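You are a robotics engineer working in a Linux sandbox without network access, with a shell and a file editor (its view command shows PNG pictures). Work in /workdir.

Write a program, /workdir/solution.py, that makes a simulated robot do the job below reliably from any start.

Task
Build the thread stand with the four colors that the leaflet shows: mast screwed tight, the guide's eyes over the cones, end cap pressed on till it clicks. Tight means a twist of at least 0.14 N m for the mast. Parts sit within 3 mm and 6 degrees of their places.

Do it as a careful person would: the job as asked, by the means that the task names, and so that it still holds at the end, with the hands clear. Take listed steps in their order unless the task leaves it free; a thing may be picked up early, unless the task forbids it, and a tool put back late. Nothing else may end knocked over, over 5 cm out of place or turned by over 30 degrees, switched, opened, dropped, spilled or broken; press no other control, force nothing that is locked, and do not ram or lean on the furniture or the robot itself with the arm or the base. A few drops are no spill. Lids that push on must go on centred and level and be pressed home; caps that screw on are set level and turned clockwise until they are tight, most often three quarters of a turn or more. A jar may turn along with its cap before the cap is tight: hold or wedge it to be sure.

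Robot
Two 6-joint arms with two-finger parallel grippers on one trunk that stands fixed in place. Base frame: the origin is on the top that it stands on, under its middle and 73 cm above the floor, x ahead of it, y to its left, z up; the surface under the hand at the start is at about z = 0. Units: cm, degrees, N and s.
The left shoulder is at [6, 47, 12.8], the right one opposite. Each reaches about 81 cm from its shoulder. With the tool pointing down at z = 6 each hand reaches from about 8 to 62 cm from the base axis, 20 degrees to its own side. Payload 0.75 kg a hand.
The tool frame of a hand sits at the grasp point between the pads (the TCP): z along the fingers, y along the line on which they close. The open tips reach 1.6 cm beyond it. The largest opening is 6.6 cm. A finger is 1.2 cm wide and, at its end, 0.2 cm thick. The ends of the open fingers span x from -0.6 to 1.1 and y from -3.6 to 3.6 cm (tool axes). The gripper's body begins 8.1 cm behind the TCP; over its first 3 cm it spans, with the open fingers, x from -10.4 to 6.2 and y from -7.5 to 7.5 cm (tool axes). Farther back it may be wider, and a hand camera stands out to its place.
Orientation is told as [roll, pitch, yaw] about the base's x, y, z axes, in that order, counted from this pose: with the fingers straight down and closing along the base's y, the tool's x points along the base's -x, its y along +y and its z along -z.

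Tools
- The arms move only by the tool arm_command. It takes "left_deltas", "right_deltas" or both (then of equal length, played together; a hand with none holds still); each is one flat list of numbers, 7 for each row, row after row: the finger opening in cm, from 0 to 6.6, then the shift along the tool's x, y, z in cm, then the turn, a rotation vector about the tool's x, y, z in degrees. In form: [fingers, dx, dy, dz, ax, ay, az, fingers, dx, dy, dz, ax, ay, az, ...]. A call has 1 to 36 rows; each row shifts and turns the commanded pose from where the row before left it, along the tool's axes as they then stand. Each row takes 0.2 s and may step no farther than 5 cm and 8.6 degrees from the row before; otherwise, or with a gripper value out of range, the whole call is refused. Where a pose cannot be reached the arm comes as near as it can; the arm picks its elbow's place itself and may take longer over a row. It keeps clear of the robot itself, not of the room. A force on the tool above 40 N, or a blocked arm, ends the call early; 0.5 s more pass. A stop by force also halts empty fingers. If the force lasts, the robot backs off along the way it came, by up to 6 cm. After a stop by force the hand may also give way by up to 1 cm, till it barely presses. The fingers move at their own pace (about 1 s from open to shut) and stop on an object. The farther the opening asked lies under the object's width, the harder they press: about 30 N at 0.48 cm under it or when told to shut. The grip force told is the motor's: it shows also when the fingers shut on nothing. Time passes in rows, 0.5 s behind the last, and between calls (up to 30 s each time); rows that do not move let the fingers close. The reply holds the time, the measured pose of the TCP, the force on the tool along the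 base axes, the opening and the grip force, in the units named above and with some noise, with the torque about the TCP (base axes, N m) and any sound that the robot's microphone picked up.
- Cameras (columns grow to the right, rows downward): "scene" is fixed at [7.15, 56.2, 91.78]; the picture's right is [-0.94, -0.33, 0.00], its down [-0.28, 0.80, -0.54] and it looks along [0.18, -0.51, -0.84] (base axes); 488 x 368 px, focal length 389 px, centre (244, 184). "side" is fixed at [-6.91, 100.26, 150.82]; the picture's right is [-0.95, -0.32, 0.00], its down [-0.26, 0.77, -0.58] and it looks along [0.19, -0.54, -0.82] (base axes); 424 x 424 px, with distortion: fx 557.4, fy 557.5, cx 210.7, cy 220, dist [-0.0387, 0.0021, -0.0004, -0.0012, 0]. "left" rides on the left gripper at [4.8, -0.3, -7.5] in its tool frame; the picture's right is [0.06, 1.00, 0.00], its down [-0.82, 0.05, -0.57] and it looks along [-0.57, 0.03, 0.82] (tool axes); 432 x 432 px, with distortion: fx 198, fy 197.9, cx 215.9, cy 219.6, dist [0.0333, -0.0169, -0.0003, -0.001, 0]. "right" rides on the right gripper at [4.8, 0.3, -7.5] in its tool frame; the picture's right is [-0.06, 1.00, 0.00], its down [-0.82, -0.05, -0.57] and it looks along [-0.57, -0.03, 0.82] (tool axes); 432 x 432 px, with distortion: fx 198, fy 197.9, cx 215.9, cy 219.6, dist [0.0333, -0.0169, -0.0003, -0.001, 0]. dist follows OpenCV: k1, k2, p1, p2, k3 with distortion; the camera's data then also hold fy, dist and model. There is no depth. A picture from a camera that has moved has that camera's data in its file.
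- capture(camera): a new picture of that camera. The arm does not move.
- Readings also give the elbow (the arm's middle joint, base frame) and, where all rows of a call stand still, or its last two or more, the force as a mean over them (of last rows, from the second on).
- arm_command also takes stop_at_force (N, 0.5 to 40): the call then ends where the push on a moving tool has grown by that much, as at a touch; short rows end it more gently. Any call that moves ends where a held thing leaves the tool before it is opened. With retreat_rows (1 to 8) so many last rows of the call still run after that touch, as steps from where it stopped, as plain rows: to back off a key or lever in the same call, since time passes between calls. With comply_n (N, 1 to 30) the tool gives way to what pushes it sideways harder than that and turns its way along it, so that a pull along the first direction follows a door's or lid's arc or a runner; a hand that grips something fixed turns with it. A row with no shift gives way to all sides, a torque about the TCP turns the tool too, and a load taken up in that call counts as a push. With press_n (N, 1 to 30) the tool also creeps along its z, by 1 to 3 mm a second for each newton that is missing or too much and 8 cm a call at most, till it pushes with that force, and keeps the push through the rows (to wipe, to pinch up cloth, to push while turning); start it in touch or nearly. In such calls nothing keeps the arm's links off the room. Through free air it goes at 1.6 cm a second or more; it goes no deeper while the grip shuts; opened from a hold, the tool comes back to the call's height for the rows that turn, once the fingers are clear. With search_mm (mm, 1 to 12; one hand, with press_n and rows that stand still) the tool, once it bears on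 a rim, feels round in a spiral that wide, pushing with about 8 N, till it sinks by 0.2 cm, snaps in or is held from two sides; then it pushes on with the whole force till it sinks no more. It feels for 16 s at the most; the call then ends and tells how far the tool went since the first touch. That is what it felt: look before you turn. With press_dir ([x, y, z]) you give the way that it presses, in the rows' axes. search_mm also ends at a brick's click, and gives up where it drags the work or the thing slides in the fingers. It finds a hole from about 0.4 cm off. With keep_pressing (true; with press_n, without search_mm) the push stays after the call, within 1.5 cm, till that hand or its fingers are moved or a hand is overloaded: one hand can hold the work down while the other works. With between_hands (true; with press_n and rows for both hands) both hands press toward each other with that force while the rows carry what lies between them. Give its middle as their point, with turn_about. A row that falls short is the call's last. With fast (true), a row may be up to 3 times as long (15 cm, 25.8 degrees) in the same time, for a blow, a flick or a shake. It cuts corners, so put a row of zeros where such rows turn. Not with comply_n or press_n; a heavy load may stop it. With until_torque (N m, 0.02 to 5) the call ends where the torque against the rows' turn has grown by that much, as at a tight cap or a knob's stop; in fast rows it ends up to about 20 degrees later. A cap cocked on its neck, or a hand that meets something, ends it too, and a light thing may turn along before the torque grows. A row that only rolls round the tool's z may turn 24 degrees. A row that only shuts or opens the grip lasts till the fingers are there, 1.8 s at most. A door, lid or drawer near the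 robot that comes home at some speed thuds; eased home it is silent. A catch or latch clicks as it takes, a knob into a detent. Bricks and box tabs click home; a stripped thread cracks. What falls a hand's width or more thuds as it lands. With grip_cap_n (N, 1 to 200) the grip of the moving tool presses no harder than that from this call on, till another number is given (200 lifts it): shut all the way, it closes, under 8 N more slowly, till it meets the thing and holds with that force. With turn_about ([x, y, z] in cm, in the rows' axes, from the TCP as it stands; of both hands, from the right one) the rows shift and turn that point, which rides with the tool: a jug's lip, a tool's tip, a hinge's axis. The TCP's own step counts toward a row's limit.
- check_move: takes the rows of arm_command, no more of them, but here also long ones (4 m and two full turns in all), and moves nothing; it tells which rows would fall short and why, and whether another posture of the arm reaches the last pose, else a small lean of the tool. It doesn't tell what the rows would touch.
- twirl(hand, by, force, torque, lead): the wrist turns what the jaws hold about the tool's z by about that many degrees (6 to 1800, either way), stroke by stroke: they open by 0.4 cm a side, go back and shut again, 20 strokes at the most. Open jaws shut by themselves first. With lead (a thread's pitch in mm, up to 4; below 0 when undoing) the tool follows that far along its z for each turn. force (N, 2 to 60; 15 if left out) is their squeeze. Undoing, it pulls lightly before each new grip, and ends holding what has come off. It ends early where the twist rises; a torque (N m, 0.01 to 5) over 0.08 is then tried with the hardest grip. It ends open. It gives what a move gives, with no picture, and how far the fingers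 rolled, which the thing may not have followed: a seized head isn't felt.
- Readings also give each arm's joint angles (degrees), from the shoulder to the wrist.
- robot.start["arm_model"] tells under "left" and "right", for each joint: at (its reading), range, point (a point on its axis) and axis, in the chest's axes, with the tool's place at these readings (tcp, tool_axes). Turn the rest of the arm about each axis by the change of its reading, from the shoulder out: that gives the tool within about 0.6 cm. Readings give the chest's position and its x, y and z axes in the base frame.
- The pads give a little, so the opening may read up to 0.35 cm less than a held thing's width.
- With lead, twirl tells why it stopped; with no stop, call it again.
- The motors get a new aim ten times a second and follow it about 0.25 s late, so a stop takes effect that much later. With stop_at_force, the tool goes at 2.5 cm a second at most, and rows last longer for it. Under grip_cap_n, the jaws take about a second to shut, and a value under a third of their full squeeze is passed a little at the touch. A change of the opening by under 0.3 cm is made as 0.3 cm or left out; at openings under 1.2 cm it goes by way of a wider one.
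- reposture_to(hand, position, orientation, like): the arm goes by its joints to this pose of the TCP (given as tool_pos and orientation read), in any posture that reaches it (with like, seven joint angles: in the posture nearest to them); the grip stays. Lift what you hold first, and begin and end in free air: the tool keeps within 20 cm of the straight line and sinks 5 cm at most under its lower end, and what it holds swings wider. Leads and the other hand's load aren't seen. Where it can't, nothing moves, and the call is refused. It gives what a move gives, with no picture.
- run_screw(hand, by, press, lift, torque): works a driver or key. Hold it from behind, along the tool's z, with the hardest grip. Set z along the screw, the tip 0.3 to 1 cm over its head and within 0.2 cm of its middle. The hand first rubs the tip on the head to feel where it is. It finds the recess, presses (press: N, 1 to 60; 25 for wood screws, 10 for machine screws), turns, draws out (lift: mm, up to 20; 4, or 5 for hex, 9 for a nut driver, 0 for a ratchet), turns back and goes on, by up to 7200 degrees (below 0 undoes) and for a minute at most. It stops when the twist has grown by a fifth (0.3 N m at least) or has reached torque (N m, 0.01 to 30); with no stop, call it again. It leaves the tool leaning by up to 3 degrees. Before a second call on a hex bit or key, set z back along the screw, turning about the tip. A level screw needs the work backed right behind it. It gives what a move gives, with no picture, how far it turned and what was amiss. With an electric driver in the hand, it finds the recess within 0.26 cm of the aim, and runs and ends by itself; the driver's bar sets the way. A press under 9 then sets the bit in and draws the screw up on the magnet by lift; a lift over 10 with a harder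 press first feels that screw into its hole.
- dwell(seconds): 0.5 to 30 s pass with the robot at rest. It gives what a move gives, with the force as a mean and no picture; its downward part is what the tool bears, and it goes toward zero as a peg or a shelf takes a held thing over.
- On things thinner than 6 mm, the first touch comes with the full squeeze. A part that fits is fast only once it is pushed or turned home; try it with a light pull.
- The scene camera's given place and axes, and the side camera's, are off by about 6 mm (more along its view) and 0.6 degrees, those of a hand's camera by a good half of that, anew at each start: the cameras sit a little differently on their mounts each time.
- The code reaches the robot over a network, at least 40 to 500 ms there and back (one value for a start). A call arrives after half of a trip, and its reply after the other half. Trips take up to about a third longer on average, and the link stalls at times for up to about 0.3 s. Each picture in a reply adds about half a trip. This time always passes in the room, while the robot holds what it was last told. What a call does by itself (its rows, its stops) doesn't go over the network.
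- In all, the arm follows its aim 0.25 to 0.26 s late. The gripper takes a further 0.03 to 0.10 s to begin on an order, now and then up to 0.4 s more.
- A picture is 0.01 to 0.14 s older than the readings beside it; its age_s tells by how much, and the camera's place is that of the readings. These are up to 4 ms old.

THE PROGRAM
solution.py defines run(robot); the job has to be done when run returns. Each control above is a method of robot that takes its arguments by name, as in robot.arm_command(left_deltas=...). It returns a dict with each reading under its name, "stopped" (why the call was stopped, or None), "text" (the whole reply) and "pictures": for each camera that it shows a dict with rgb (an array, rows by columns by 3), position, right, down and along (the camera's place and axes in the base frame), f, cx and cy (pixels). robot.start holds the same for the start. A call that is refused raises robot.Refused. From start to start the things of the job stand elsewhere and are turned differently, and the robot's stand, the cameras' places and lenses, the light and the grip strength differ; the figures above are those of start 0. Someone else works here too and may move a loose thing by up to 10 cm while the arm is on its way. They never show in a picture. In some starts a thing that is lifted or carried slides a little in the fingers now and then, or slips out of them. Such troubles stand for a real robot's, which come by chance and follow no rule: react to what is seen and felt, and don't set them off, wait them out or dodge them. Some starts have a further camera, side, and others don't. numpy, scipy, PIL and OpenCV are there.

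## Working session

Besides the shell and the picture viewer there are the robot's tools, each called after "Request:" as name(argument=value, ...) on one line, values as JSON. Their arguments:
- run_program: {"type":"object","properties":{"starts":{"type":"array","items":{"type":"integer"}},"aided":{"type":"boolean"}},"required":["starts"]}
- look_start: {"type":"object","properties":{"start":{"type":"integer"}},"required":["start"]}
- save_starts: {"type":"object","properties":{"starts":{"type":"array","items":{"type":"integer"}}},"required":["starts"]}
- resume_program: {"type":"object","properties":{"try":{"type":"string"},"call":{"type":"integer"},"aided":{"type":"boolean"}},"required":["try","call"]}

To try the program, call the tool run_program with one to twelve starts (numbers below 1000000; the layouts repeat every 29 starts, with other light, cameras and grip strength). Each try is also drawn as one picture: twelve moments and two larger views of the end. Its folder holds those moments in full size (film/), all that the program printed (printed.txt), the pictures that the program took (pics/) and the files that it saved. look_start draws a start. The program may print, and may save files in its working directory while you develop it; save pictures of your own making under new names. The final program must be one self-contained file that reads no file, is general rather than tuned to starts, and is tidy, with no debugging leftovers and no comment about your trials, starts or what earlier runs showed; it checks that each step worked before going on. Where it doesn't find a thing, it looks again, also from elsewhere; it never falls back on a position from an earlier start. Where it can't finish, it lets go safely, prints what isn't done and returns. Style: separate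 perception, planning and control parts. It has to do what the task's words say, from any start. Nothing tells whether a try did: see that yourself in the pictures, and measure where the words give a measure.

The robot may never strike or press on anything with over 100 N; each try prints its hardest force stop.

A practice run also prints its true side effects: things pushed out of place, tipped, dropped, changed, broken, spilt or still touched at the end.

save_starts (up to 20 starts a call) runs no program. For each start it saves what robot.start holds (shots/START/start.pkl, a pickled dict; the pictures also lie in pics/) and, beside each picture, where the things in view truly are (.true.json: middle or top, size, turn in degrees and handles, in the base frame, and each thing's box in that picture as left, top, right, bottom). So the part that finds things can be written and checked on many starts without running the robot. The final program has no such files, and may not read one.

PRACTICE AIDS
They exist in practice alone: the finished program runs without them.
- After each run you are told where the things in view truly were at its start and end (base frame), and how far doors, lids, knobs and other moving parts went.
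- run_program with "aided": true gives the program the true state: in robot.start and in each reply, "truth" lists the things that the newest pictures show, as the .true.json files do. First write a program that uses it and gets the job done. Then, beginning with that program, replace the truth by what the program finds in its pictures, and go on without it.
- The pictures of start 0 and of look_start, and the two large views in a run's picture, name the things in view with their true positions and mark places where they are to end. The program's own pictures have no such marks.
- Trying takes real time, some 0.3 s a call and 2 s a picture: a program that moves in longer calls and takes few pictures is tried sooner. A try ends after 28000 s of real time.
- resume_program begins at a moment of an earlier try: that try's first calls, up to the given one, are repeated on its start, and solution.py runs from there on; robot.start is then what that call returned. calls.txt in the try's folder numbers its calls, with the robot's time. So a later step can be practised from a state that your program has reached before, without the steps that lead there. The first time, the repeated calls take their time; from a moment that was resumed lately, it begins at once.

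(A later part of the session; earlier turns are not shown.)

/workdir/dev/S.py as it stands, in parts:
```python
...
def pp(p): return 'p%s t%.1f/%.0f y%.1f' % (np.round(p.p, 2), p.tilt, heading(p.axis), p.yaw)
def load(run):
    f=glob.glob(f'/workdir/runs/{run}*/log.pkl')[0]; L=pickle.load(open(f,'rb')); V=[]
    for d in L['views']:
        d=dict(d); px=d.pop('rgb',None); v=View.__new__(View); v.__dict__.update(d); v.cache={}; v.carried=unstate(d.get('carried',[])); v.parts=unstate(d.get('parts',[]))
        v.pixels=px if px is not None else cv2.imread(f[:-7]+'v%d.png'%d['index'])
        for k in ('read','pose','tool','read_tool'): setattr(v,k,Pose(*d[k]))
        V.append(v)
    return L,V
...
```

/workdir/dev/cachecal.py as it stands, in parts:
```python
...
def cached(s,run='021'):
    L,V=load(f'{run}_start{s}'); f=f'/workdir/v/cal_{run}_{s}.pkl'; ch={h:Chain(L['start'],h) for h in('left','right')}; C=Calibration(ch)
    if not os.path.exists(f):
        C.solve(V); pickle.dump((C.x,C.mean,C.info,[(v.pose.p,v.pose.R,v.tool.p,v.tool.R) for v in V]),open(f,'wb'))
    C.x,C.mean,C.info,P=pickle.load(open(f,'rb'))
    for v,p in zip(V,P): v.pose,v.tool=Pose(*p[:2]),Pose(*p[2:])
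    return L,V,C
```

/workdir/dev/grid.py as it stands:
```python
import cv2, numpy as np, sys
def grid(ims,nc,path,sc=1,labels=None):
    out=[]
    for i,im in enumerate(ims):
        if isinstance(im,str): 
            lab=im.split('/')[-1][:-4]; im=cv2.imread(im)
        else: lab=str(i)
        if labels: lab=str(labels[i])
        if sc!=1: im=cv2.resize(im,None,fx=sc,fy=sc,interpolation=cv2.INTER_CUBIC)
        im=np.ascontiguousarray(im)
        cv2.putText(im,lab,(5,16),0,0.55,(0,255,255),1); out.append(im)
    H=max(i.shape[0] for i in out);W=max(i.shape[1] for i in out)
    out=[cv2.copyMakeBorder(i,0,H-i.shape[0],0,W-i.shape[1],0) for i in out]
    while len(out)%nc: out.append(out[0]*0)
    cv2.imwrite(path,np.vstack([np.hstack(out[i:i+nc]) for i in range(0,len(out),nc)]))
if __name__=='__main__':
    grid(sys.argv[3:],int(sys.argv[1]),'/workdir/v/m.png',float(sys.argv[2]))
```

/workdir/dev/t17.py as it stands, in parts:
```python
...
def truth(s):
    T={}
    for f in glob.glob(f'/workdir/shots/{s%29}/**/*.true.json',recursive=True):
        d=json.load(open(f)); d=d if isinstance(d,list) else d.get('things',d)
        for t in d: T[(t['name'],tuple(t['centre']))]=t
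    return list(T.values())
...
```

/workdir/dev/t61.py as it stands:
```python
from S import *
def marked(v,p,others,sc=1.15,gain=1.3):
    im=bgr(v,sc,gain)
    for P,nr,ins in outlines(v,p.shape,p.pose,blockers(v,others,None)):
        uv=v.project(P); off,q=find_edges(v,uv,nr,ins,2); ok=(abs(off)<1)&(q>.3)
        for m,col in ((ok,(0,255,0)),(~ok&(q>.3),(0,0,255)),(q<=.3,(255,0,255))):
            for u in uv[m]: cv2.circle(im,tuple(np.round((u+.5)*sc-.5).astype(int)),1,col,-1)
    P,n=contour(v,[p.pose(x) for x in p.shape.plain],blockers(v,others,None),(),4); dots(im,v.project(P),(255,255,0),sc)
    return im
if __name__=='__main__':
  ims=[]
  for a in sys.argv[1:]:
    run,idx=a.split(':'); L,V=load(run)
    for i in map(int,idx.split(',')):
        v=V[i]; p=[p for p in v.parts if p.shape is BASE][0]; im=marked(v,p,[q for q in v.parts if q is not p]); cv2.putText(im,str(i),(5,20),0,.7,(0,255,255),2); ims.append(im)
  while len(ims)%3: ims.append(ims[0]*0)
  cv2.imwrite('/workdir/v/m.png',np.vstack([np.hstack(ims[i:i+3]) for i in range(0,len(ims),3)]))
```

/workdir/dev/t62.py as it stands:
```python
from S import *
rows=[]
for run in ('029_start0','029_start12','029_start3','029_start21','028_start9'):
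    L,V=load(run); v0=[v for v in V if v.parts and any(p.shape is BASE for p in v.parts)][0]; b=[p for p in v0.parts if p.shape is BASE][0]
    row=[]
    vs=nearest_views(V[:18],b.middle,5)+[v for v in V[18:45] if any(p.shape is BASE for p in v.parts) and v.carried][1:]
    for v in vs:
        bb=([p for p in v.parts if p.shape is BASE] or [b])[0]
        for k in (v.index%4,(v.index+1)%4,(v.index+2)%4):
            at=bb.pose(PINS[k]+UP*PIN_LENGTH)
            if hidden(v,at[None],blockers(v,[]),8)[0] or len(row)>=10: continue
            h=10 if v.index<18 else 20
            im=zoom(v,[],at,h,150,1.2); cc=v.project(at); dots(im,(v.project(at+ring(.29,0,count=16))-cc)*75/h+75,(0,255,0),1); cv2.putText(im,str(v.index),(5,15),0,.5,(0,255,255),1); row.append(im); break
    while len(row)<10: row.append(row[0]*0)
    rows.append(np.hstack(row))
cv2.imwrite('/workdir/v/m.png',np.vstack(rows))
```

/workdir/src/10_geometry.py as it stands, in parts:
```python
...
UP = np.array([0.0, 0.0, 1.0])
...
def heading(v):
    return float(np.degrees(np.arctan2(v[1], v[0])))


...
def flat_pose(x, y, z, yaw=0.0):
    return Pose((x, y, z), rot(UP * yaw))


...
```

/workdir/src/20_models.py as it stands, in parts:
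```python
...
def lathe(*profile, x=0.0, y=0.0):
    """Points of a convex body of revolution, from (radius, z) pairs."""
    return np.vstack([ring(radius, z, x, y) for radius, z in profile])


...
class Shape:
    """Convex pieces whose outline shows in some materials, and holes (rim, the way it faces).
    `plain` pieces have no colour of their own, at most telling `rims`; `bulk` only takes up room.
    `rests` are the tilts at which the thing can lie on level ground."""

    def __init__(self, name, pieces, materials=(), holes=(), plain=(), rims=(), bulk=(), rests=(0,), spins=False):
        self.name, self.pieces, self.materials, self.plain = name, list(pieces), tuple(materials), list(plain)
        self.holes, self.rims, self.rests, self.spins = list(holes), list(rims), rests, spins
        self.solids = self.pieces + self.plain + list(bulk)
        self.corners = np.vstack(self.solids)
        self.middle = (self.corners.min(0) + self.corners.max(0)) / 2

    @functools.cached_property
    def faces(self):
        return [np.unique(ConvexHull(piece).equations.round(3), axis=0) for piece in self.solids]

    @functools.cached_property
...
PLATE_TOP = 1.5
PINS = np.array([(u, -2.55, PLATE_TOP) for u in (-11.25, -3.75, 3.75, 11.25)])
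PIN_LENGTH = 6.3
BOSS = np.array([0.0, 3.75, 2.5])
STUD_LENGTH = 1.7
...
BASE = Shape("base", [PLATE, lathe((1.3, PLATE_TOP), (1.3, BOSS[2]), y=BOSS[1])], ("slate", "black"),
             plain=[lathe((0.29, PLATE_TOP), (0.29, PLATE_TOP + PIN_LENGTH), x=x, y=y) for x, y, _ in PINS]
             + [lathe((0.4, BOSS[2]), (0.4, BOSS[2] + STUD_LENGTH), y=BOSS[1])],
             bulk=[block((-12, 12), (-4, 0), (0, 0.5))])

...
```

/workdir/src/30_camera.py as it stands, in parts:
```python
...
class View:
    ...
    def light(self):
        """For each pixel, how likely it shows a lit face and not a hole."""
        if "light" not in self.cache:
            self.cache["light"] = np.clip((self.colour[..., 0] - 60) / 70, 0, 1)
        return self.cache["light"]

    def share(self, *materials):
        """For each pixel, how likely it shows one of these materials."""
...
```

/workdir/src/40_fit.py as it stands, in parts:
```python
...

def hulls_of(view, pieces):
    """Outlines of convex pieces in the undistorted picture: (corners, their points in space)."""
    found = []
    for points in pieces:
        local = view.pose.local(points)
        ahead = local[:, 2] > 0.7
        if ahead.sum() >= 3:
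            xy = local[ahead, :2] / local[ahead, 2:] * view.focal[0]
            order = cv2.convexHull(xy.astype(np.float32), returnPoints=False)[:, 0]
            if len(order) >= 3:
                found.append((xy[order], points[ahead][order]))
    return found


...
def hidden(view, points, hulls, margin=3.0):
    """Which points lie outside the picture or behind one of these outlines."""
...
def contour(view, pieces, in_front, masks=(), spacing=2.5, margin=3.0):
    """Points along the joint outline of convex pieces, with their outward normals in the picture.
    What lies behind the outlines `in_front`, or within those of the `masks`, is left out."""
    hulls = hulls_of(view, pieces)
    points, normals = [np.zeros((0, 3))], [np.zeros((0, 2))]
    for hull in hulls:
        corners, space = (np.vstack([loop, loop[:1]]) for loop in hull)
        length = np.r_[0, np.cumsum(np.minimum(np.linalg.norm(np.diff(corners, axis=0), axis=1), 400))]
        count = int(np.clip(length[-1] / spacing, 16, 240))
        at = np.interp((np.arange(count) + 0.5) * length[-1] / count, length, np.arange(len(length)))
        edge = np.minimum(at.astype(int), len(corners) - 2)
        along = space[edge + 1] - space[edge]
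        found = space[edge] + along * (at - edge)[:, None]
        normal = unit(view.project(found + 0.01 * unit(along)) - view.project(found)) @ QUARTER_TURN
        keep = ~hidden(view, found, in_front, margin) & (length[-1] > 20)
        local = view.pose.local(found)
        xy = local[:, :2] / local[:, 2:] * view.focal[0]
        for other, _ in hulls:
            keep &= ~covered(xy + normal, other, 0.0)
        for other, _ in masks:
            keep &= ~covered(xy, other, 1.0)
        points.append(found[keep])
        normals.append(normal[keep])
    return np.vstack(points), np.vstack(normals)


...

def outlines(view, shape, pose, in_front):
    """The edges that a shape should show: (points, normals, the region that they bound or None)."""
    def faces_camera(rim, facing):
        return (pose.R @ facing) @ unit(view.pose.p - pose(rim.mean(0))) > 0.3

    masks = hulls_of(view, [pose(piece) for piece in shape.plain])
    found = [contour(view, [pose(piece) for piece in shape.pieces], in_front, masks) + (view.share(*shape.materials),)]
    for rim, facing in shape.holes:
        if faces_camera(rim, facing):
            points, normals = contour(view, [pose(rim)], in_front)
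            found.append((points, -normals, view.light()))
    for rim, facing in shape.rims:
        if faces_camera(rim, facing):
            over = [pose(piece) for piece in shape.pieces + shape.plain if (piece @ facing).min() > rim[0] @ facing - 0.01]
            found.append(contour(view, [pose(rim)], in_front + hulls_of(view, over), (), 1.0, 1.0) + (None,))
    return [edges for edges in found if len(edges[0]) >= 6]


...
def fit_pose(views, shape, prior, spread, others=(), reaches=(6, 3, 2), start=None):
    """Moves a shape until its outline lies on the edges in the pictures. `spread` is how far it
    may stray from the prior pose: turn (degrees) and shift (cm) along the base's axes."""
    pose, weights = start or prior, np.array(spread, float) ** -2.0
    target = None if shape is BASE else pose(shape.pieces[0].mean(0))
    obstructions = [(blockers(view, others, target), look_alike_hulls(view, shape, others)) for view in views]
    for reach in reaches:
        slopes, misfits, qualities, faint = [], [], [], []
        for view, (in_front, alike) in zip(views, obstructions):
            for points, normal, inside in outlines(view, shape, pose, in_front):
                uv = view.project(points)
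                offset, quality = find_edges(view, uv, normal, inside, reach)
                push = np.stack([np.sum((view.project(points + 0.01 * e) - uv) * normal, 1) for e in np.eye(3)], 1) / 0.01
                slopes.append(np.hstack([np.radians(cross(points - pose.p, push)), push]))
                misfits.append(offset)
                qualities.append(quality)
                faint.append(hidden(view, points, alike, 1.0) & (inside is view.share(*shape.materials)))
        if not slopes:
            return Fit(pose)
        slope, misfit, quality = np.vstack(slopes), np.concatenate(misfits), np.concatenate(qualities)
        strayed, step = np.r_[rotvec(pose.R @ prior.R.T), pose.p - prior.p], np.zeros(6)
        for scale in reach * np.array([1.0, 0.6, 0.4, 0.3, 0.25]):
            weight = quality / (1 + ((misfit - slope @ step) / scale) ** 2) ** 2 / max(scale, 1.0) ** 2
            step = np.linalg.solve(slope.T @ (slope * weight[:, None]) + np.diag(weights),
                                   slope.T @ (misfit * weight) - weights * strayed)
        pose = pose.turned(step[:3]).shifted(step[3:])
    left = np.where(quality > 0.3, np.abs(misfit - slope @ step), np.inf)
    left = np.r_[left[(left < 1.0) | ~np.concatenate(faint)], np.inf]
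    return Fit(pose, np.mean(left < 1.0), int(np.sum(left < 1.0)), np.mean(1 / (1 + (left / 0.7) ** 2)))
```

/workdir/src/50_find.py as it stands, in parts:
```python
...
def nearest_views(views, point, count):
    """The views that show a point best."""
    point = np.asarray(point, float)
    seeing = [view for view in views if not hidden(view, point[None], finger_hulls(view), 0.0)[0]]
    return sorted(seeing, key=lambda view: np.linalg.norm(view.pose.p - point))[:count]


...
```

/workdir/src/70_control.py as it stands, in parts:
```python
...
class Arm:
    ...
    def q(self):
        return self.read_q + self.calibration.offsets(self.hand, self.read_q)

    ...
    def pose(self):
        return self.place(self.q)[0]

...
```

View /workdir/v/m.png

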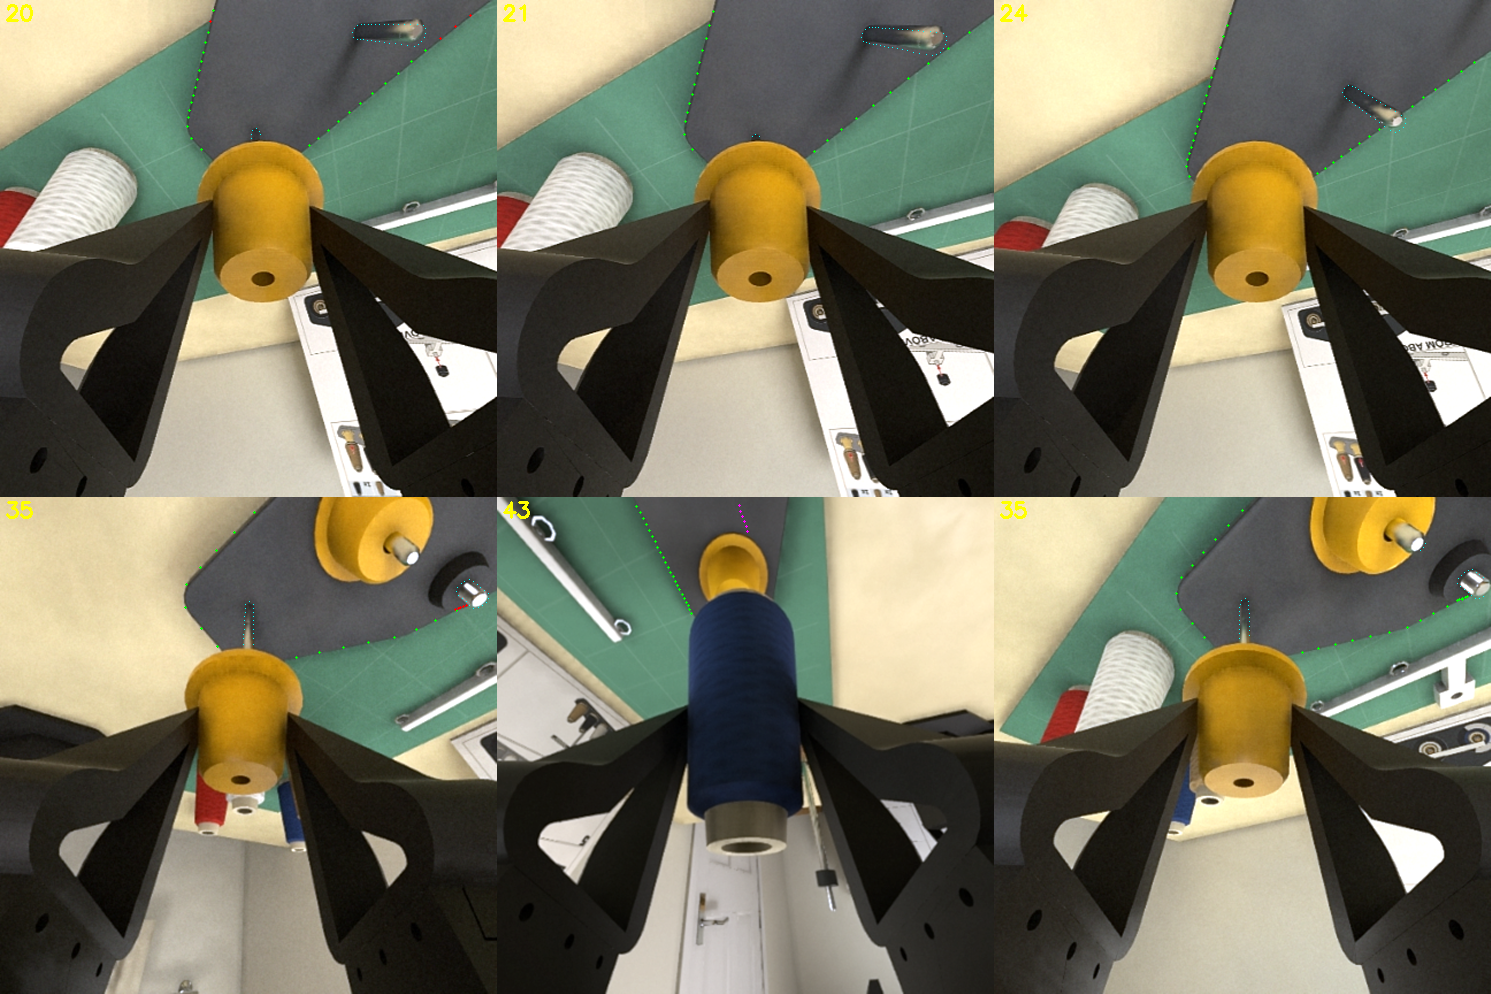

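```bash
cd /workdir/dev && sed -i "s/,'028_start9'//" t62.py && python3 t62.py
```

```text
(no output)
```

View /workdir/v/m.png

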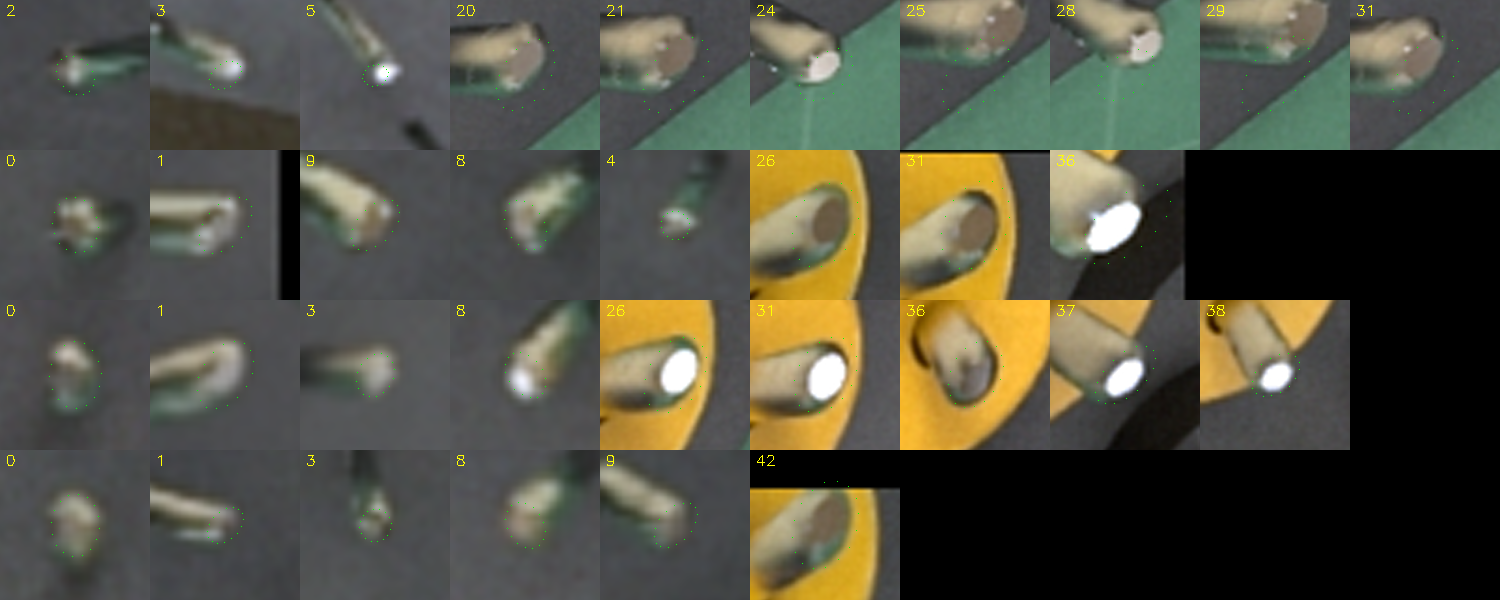

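```bash
cd /workdir && cp -r src src_old_029 && python3 - <<'E'
import re
p='src/40_fit.py'; t=open(p).read()
t=t.replace('''    for points in pieces:
        local = view.pose.local(points)
        ahead = local[:, 2] > 0.7
        if ahead.sum() >= 3:
            xy = local[ahead, :2] / local[ahead, 2:] * view.focal[0]
            order = cv2.convexHull(xy.astype(np.float32), returnPoints=False)[:, 0]
            if len(order) >= 3:
                found.append((xy[order], points[ahead][order]))
    return found
''','''    for points in pieces:
        local = before_lens(view.pose.local(points))
        if len(local) >= 3:
            xy = local[:, :2] / local[:, 2:] * view.focal[0]
            order = cv2.convexHull(xy.astype(np.float32), returnPoints=False)[:, 0]
            if len(order) >= 3:
                found.append((xy[order], view.pose(local[order])))
    return found
''')
t=t.replace('''def hulls_of(view, pieces):''','''def before_lens(local, nearest=0.7):
    """The part of a convex piece, in a camera's frame, that lies ahead of it."""
    ahead = local[:, 2] > nearest
    a, b = local[ahead][::len(local) // 200 + 1, None], local[~ahead][::len(local) // 200 + 1]
    cuts = a + (b - a) * (nearest - a[..., 2:]) / (b[:, 2:] - a[..., 2:])
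    return np.vstack([local[ahead], cuts.reshape(-1, 3)])


def hulls_of(view, pieces):''')
t=t.replace('''        length = np.r_[0, np.cumsum(np.minimum(np.linalg.norm(np.diff(corners, axis=0), axis=1), 400))]
        count = int(np.clip(length[-1] / spacing, 16, 240))
''','''        beyond = (np.abs(corners) > view.size / 2) * np.sign(corners)
        in_sight = ~(beyond[1:] * beyond[:-1] > 0).any(1)
        length = np.r_[0, np.cumsum(np.minimum(np.linalg.norm(np.diff(corners, axis=0), axis=1), 400) * in_sight + 1e-6)]
        count = int(np.clip(length[-1] / spacing, 16, 300))
''')
open(p,'w').write(t)
E
cat dev/t33.py; ls dev/*.pkl cache 2>/dev/null | head -30; cd dev; python3 t61.py 029_start0:20,21,24 029_start3:35,43 029_start12:35
```

```text
from cachecal import *
for s in map(int,sys.argv[1:]):
    L,V,C=cached(s); r=Room(C); t=time.time(); r.take_stock(V); g=r.all(GUIDE)
    f=g and fit_pose(nearest_views(V,g[0].middle,7),GUIDE,g[0].pose,(.01,)*6,r.others(g[0]),(2,))
    print(s,len(r.parts),'%.0fs'%(time.time()-t),read_colours(V,r.parts[0].pose,r.parts),g and pp(g[0].pose),g and '%.2f'%f.share,[pp(m.pose) for m in r.all(MAST)],flush=True)
dev/poses.pkl
```

View /workdir/v/m.png

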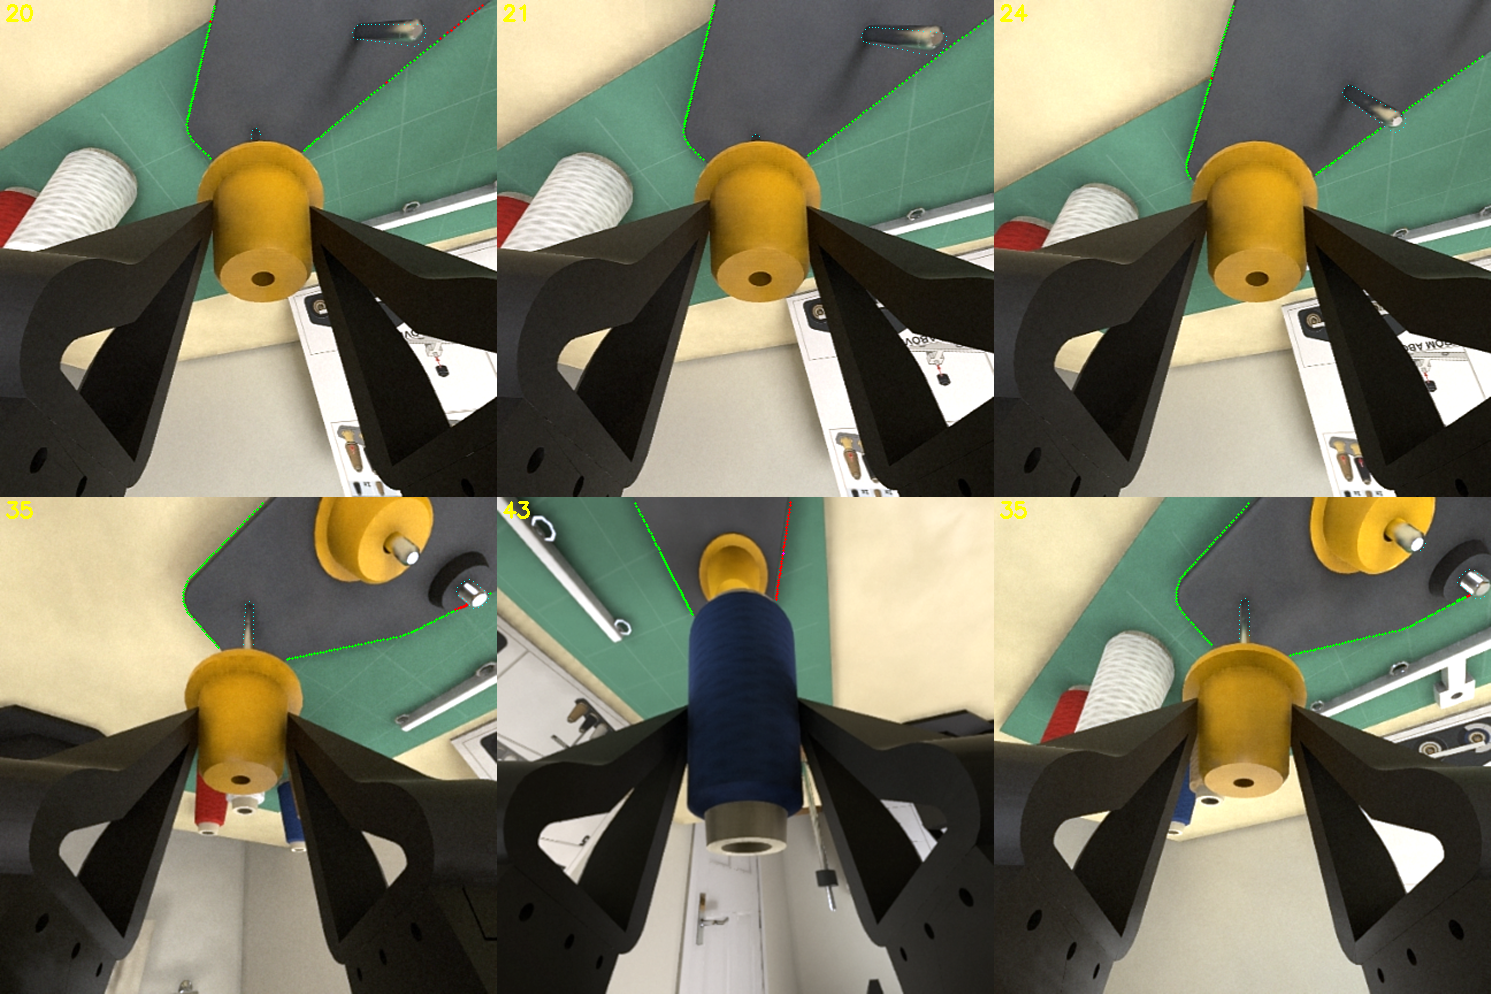

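```bash
cd /workdir/dev && cat cachecal.py | head -30 && cat > t63.py <<'E'
from cachecal import *
import S
from t17 import truth
_out=outlines
MODE='A'
TIPS=[lathe((0.29,PLATE_TOP+PIN_LENGTH-2.5),(0.29,PLATE_TOP+PIN_LENGTH-0.25),(0.2,PLATE_TOP+PIN_LENGTH),x=x,y=y) for x,y,_ in PINS]
LOW=[lathe((0.35,PLATE_TOP),(0.35,PLATE_TOP+PIN_LENGTH-2.3),x=x,y=y) for x,y,_ in PINS]
def outl(view,shape,pose,in_front):
    f=_out(view,shape,pose,in_front)
    if MODE!='A' and shape is BASE:
        P,n=contour(view,[pose(t) for t in TIPS],in_front,hulls_of(view,[pose(t) for t in LOW]),1.0)
        if len(P)>5: f.append((P,n,None if MODE=='B' else 1-view.share('slate','black')))
    return f
fit_pose.__globals__['outlines']=outl
def items():
    for s in (58,60,64,65,61,66,71,74,77,81,85,86):
        L,V,C=cached(s); yield s,V,C.board
    for r,s in (('029_start0',0),('023_start0',0),('029_start12',12),('029_start3',3),('029_start21',21)):
        L,V=load(r); yield s,V[:18],None
if __name__=='__main__':
  for s,V,board in items():
    t=[t for t in truth(s%29) if t['name']=='cone stand base'][0]
    p=flat_pose(*t['centre'][:2],.9,t['yaw']); vs=nearest_views(V,p(BASE.middle),7); out=[]
    MODE='A'; p=fit_pose(vs,BASE,p,(3,3,10,1,1,.5),(),(12,8,5,3,2)).pose
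    for MODE in 'ABC':
        f=fit_pose(vs,BASE,p,(3,3,10,1,1,.5),(),(3,2,2,2)); out.append('%s %.1f/%4.0f z%.2f %.2f/%d'%(MODE,f.pose.tilt,heading(f.pose.axis),f.pose(BASE.middle)[2],f.share,f.count))
    print(s,'true',t['tilt'],t['centre'][2],t['yaw'],' | '.join(out),flush=True)
E
python3 t63.py
```

```text
from S import *
ALL=(58,60,61,64,65,66,71,74,77,81,85,86)
import os
def cached(s,run='021'):
    L,V=load(f'{run}_start{s}'); f=f'/workdir/v/cal_{run}_{s}.pkl'; ch={h:Chain(L['start'],h) for h in('left','right')}; C=Calibration(ch)
    if not os.path.exists(f):
        C.solve(V); pickle.dump((C.x,C.mean,C.info,[(v.pose.p,v.pose.R,v.tool.p,v.tool.R) for v in V]),open(f,'wb'))
    C.x,C.mean,C.info,P=pickle.load(open(f,'rb'))
    for v,p in zip(V,P): v.pose,v.tool=Pose(*p[:2]),Pose(*p[2:])
    return L,V,C
58 true 6 4.6 110.0 A 5.3/-173 z4.45 0.94/404 | B 6.1/-174 z4.45 0.95/593 | C 6.2/-174 z4.45 0.87/547
60 true 3 4.6 -57.0 A 3.6/-174 z4.56 0.98/847 | B 3.2/-178 z4.56 0.96/1069 | C 3.3/-177 z4.56 0.90/1000
64 true 4 4.6 -123.0 A 3.3/-173 z4.57 0.99/443 | B 3.6/-178 z4.57 0.92/550 | C 3.6/-177 z4.57 0.82/490
65 true 2 4.6 130.0 A 1.6/ 178 z4.53 0.99/906 | B 1.9/-178 z4.52 0.92/1172 | C 1.9/-178 z4.52 0.87/1102
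61 true 0 4.8 -113.0 A 0.1/-103 z4.83 0.97/864 | B 0.2/ -30 z4.82 0.91/1045 | C 0.1/ -42 z4.82 0.87/1003
66 true 0 4.8 -90.0 A 0.2/-153 z4.78 0.96/919 | B 0.1/-160 z4.76 0.93/1171 | C 0.1/-161 z4.76 0.90/1132
71 true 0 4.8 89.0 A 0.5/-145 z4.78 0.98/898 | B 0.3/-146 z4.78 0.95/1172 | C 0.3/-143 z4.78 0.91/1114
74 true 0 4.8 -90.0 A 0.5/-146 z4.79 0.98/961 | B 0.3/ -72 z4.80 0.93/1232 | C 0.3/ -74 z4.80 0.90/1186
77 true 0 4.8 84.0 A 0.4/ -77 z4.78 0.97/554 | B 0.5/-175 z4.76 0.93/756 | C 0.5/-180 z4.75 0.89/720
81 true 0 4.8 92.0 A 0.4/-179 z4.73 0.89/757 | B 0.4/ 175 z4.73 0.90/994 | C 0.3/ 176 z4.73 0.86/955
85 true 0 4.8 -90.0 A 0.6/ 179 z4.79 0.97/1044 | B 0.1/ -63 z4.79 0.93/1298 | C 0.1/ -67 z4.79 0.90/1256
86 true 0 4.8 -90.0 A 0.4/-157 z4.77 0.98/1003 | B 0.1/ -42 z4.77 0.93/1282 | C 0.1/ -40 z4.77 0.89/1221
0 true 6 4.6 110.0 A 5.2/-175 z4.44 0.92/313 | B 6.0/-174 z4.44 0.90/465 | C 6.1/-174 z4.45 0.84/436
0 true 6 4.6 110.0 A 5.2/-175 z4.43 0.92/305 | B 5.9/-174 z4.44 0.89/448 | C 5.9/-174 z4.44 0.82/415
12 true 0 4.8 -90.0 A 0.3/ -21 z4.81 0.98/1024 | B 0.1/ -80 z4.78 0.93/1325 | C 0.1/ -86 z4.78 0.90/1280
3 true 0 4.8 -113.0 A 0.2/ 152 z4.81 0.93/801 | B 0.1/ 108 z4.80 0.90/1002 | C 0.1/ 143 z4.80 0.86/957
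21 true 0 4.8 -90.0 A 0.6/-144 z4.75 0.98/1093 | B 0.3/-130 z4.74 0.93/1381 | C 0.3/-127 z4.74 0.90/1326
```

```bash
cd /workdir && python3 - <<'E'
def sub(p,a,b):
    t=open(p).read(); assert t.count(a)==1,(p,a,t.count(a)); open(p,'w').write(t.replace(a,b))
p='src/20_models.py'
sub(p,'''    `plain` pieces have no colour of their own, at most telling `rims`; `bulk` only takes up room.
    `rests` are the tilts at which the thing can lie on level ground."""

    def __init__(self, name, pieces, materials=(), holes=(), plain=(), rims=(), bulk=(), rests=(0,), spins=False):
        self.name, self.pieces, self.materials, self.plain = name, list(pieces), tuple(materials), list(plain)
        self.holes, self.rims, self.rests, self.spins = list(holes), list(rims), rests, spins
''','''    `plain` pieces have no colour of their own, at most telling `rims`; `shiny` ones show part of their
    outline; `bulk` only takes up room. `rests` are the tilts at which the thing can lie on level ground."""

    def __init__(self, name, pieces, materials=(), holes=(), plain=(), rims=(), shiny=(), bulk=(), rests=(0,), spins=False):
        self.name, self.pieces, self.materials, self.plain = name, list(pieces), tuple(materials), [*plain, *shiny]
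        self.holes, self.rims, self.shiny, self.rests, self.spins = list(holes), list(rims), list(shiny), rests, spins
''')
sub(p,'''             plain=[lathe((0.29, PLATE_TOP), (0.29, PLATE_TOP + PIN_LENGTH), x=x, y=y) for x, y, _ in PINS]
             + [lathe((0.4, BOSS[2]), (0.4, BOSS[2] + STUD_LENGTH), y=BOSS[1])],
''','''             plain=[lathe((0.4, BOSS[2]), (0.4, BOSS[2] + STUD_LENGTH), y=BOSS[1])],
             shiny=[lathe((0.29, 0.0), (0.29, PIN_LENGTH - 0.25), (0.2, PIN_LENGTH)) + pin for pin in PINS],
''')
p='src/40_fit.py'
sub(p,'''def outlines(view, shape, pose, in_front):
    """The edges that a shape should show: (points, normals, the region that they bound or None)."""''',
'''def outlines(view, shape, pose, in_front, alike):
    """The edges that a shape should show: (points, normals, the region that they bound or None, which
    points may be too faint to see). Faint are shiny pieces and what stands before the outlines `alike`."""''')
sub(p,'''    found = [contour(view, [pose(piece) for piece in shape.pieces], in_front, masks) + (view.share(*shape.materials),)]
''','''    points, normals = contour(view, [pose(piece) for piece in shape.pieces], in_front, masks)
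    found = [(points, normals, view.share(*shape.materials), hidden(view, points, alike, 1.0)),
             contour(view, [pose(piece) for piece in shape.shiny], in_front, spacing=1.5) + (None, True)]
''')
sub(p,"found.append((points, -normals, view.light()))","found.append((points, -normals, view.light(), False))")
sub(p,"(), 1.0, 1.0) + (None,))","(), 1.0, 1.0) + (None, False))")
sub(p,'''            for points, normal, inside in outlines(view, shape, pose, in_front):''','''            for points, normal, inside, excused in outlines(view, shape, pose, in_front, alike):''')
sub(p,'''faint.append(hidden(view, points, alike, 1.0) & (inside is view.share(*shape.materials)))''','''faint.append(np.broadcast_to(excused, len(points)))''')
E
cd dev && cat > t63.py <<'E'
from cachecal import *
from t17 import truth
def items():
    for s in (58,60,64,65,61,66,71,74,77,81,85,86):
        L,V,C=cached(s); yield s,V,C.board
    for r,s in (('029_start0',0),('023_start0',0),('029_start12',12),('029_start3',3),('029_start21',21)):
        L,V=load(r); yield s,V[:18],None
if __name__=='__main__':
  for s,V,board in items():
    t=[t for t in truth(s%29) if t['name']=='cone stand base'][0]
    p=flat_pose(*t['centre'][:2],.9,t['yaw']); vs=nearest_views(V,p(BASE.middle),7); out=[]; t0=time.time()
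    for reaches in ((8,5,3,2),(3,2,2,2)):
        f=fit_pose(vs,BASE,p,(3,3,10,1,1,.5),(),reaches); out.append('%.1f/%4.0f z%.2f %.2f/%d'%(f.pose.tilt,heading(f.pose.axis),f.pose(BASE.middle)[2],f.share,f.count)); p=f.pose
    print(s,len(vs),'true',t['tilt'],t['centre'][2],t['yaw'],' | '.join(out),'%.1fs'%(time.time()-t0),flush=True)
E
python3 t63.py
```

```text
58 4 true 6 4.6 110.0 6.1/-173 z4.45 0.97/820 | 6.2/-173 z4.45 0.97/821 0.3s
60 6 true 3 4.6 -57.0 3.2/-177 z4.57 0.98/1460 | 3.2/-177 z4.57 0.98/1459 0.4s
64 4 true 4 4.6 -123.0 3.5/-177 z4.58 0.99/730 | 3.5/-177 z4.58 0.99/732 0.3s
65 7 true 2 4.6 130.0 1.9/-180 z4.52 0.99/1549 | 1.9/-180 z4.52 0.99/1548 0.6s
61 7 true 0 4.8 -113.0 0.3/ -33 z4.83 0.98/1316 | 0.3/ -33 z4.83 0.98/1316 0.5s
66 7 true 0 4.8 -90.0 0.1/ -85 z4.77 0.98/1589 | 0.1/ -84 z4.77 0.98/1586 0.6s
71 7 true 0 4.8 89.0 0.4/-145 z4.79 0.99/1541 | 0.4/-146 z4.79 0.99/1541 0.5s
74 7 true 0 4.8 -90.0 0.4/ -55 z4.81 0.99/1607 | 0.4/ -54 z4.81 0.99/1601 0.6s
77 5 true 0 4.8 84.0 0.5/-153 z4.79 0.98/1008 | 0.5/-153 z4.79 0.98/1007 0.4s
81 7 true 0 4.8 92.0 0.4/-180 z4.74 0.93/1320 | 0.4/-180 z4.74 0.93/1323 0.6s
85 7 true 0 4.8 -90.0 0.2/ -20 z4.81 0.98/1715 | 0.2/ -21 z4.81 0.98/1716 0.6s
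86 7 true 0 4.8 -90.0 0.2/ -27 z4.78 0.99/1668 | 0.2/ -27 z4.78 0.99/1669 0.5s
0 3 true 6 4.6 110.0 6.1/-173 z4.46 0.96/677 | 6.2/-173 z4.46 0.96/674 0.3s
0 3 true 6 4.6 110.0 6.0/-173 z4.45 0.96/656 | 6.0/-173 z4.45 0.96/652 0.2s
12 7 true 0 4.8 -90.0 0.2/ -49 z4.80 0.98/1701 | 0.2/ -50 z4.80 0.99/1703 0.5s
3 7 true 0 4.8 -113.0 0.1/   9 z4.81 0.95/1280 | 0.1/   5 z4.81 0.95/1276 0.5s
21 7 true 0 4.8 -90.0 0.3/-120 z4.76 0.99/1825 | 0.3/-121 z4.76 0.99/1830 0.5s
```

```bash
cd /workdir/dev && cat > t64.py <<'E'
from S import *
L,V=load('029_start0'); p=flat_pose(20.6,3.8,.9,110); vs=nearest_views(V[:18],p(BASE.middle),7)
p0=fit_pose(vs,BASE,p,(3,3,10,1,1,.5),(),(8,5,3,2,2)).pose
for sp in ((.1,.1,5,1,1,.05),(.1,.1,1,.3,.3,.1)):
  p=p0; print(pp(p),p(PINS[0]+UP*6.3))
  for v in V[20:44]:
    b=[q for q in v.parts if q.shape is BASE][0]
    f=fit_pose([v],BASE,p,sp,[q for q in v.parts if q is not b]); p=f.pose
    print(v.index,pp(p),p(PINS[0]+UP*6.3),'%.2f/%d'%(f.share,f.count))
E
python3 t64.py
```

```text
p[20.47  3.89  0.58] t6.1/-173 y109.8 [25.84 -5.92  8.87]
20 p[20.5   3.93  0.58] t6.1/-173 y109.6 [25.83 -5.9   8.87] 1.00/219
21 p[20.49  3.92  0.59] t6.1/-173 y109.6 [25.82 -5.91  8.88] 1.00/219
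22 p[20.49  3.91  0.6 ] t6.2/-173 y109.7 [25.83 -5.93  8.88] 1.00/215
23 p[20.49  3.92  0.64] t6.1/-173 y109.5 [25.82 -5.93  8.92] 0.99/216
24 p[20.5   3.91  0.63] t6.2/-173 y109.6 [25.84 -5.93  8.91] 0.99/203
25 p[20.49  3.93  0.62] t6.1/-172 y109.6 [25.83 -5.92  8.9 ] 1.00/216
26 p[20.48  3.89  0.62] t6.1/-172 y109.7 [25.84 -5.95  8.88] 0.99/211
27 p[20.49  3.91  0.66] t6.1/-172 y109.6 [25.83 -5.94  8.92] 0.99/228
28 p[20.49  3.91  0.65] t6.1/-172 y109.7 [25.84 -5.94  8.92] 1.00/204
29 p[20.48  3.9   0.65] t6.1/-172 y109.7 [25.84 -5.94  8.91] 1.00/235
30 p[20.48  3.9   0.64] t6.1/-171 y109.8 [25.85 -5.94  8.9 ] 1.00/211
31 p[20.47  3.89  0.65] t6.1/-171 y109.7 [25.84 -5.96  8.89] 0.99/225
32 p[20.47  3.9   0.66] t6.1/-171 y109.8 [25.84 -5.95  8.91] 1.00/215
33 p[20.46  3.91  0.67] t6.1/-171 y109.8 [25.84 -5.94  8.91] 1.00/229
34 p[20.47  3.89  0.68] t6.1/-171 y109.9 [25.86 -5.96  8.92] 1.00/222
35 p[20.47  3.9   0.67] t6.1/-170 y109.8 [25.85 -5.96  8.91] 1.00/226
36 p[20.47  3.9   0.68] t6.1/-170 y109.8 [25.85 -5.96  8.91] 1.00/216
37 p[20.46  3.9   0.69] t6.1/-170 y109.8 [25.85 -5.96  8.92] 1.00/227
38 p[20.46  3.89  0.67] t6.1/-170 y109.9 [25.86 -5.97  8.89] 1.00/213
39 p[20.44  3.9   0.7 ] t6.0/-170 y110.0 [25.86 -5.94  8.92] 0.98/187
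40 p[20.45  3.91  0.73] t6.0/-170 y109.9 [25.86 -5.93  8.95] 0.99/208
41 p[20.46  3.92  0.72] t5.9/-170 y109.8 [25.86 -5.93  8.94] 0.99/162
42 p[20.49  3.9   0.73] t5.8/-170 y109.9 [25.91 -5.94  8.95] 0.95/197
43 p[20.44  3.92  0.74] t5.8/-170 y110.0 [25.89 -5.91  8.96] 0.98/272
p[20.47  3.89  0.58] t6.1/-173 y109.8 [25.84 -5.92  8.87]
20 p[20.5   3.93  0.58] t6.1/-173 y109.6 [25.83 -5.9   8.87] 1.00/220
21 p[20.49  3.92  0.6 ] t6.1/-173 y109.6 [25.82 -5.92  8.88] 1.00/219
22 p[20.49  3.91  0.6 ] t6.1/-173 y109.7 [25.83 -5.93  8.88] 1.00/215
23 p[20.49  3.91  0.65] t6.1/-173 y109.6 [25.82 -5.93  8.93] 0.99/216
24 p[20.5   3.91  0.63] t6.1/-173 y109.6 [25.84 -5.93  8.91] 0.99/203
25 p[20.49  3.93  0.62] t6.1/-172 y109.6 [25.83 -5.92  8.9 ] 1.00/215
26 p[20.48  3.9   0.62] t6.1/-172 y109.7 [25.84 -5.95  8.88] 0.99/211
27 p[20.49  3.91  0.67] t6.1/-172 y109.6 [25.83 -5.95  8.93] 0.99/228
28 p[20.49  3.91  0.66] t6.1/-172 y109.7 [25.84 -5.94  8.92] 1.00/205
29 p[20.48  3.9   0.66] t6.1/-171 y109.7 [25.84 -5.95  8.91] 1.00/236
30 p[20.48  3.9   0.65] t6.1/-171 y109.8 [25.86 -5.94  8.89] 1.00/211
31 p[20.47  3.89  0.65] t6.1/-171 y109.7 [25.84 -5.96  8.89] 0.99/226
32 p[20.46  3.9   0.67] t6.1/-171 y109.8 [25.84 -5.95  8.91] 1.00/215
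33 p[20.46  3.91  0.67] t6.1/-171 y109.8 [25.84 -5.95  8.91] 1.00/229
34 p[20.46  3.89  0.69] t6.1/-170 y109.9 [25.86 -5.96  8.92] 1.00/223
35 p[20.46  3.9   0.68] t6.1/-170 y109.8 [25.85 -5.96  8.9 ] 1.00/227
36 p[20.46  3.9   0.69] t6.1/-170 y109.9 [25.86 -5.96  8.91] 1.00/216
37 p[20.46  3.9   0.7 ] t6.0/-170 y109.8 [25.85 -5.96  8.92] 1.00/228
38 p[20.46  3.89  0.68] t6.0/-169 y109.9 [25.86 -5.98  8.89] 1.00/215
39 p[20.45  3.91  0.72] t6.0/-170 y109.9 [25.86 -5.94  8.94] 0.98/186
40 p[20.46  3.92  0.76] t6.0/-170 y109.8 [25.86 -5.94  8.97] 0.99/205
41 p[20.46  3.92  0.72] t5.9/-170 y109.8 [25.86 -5.94  8.94] 0.99/161
42 p[20.49  3.91  0.75] t5.9/-170 y109.8 [25.91 -5.95  8.96] 0.94/194
43 p[20.44  3.93  0.75] t5.8/-170 y110.0 [25.89 -5.91  8.96] 0.99/271
```

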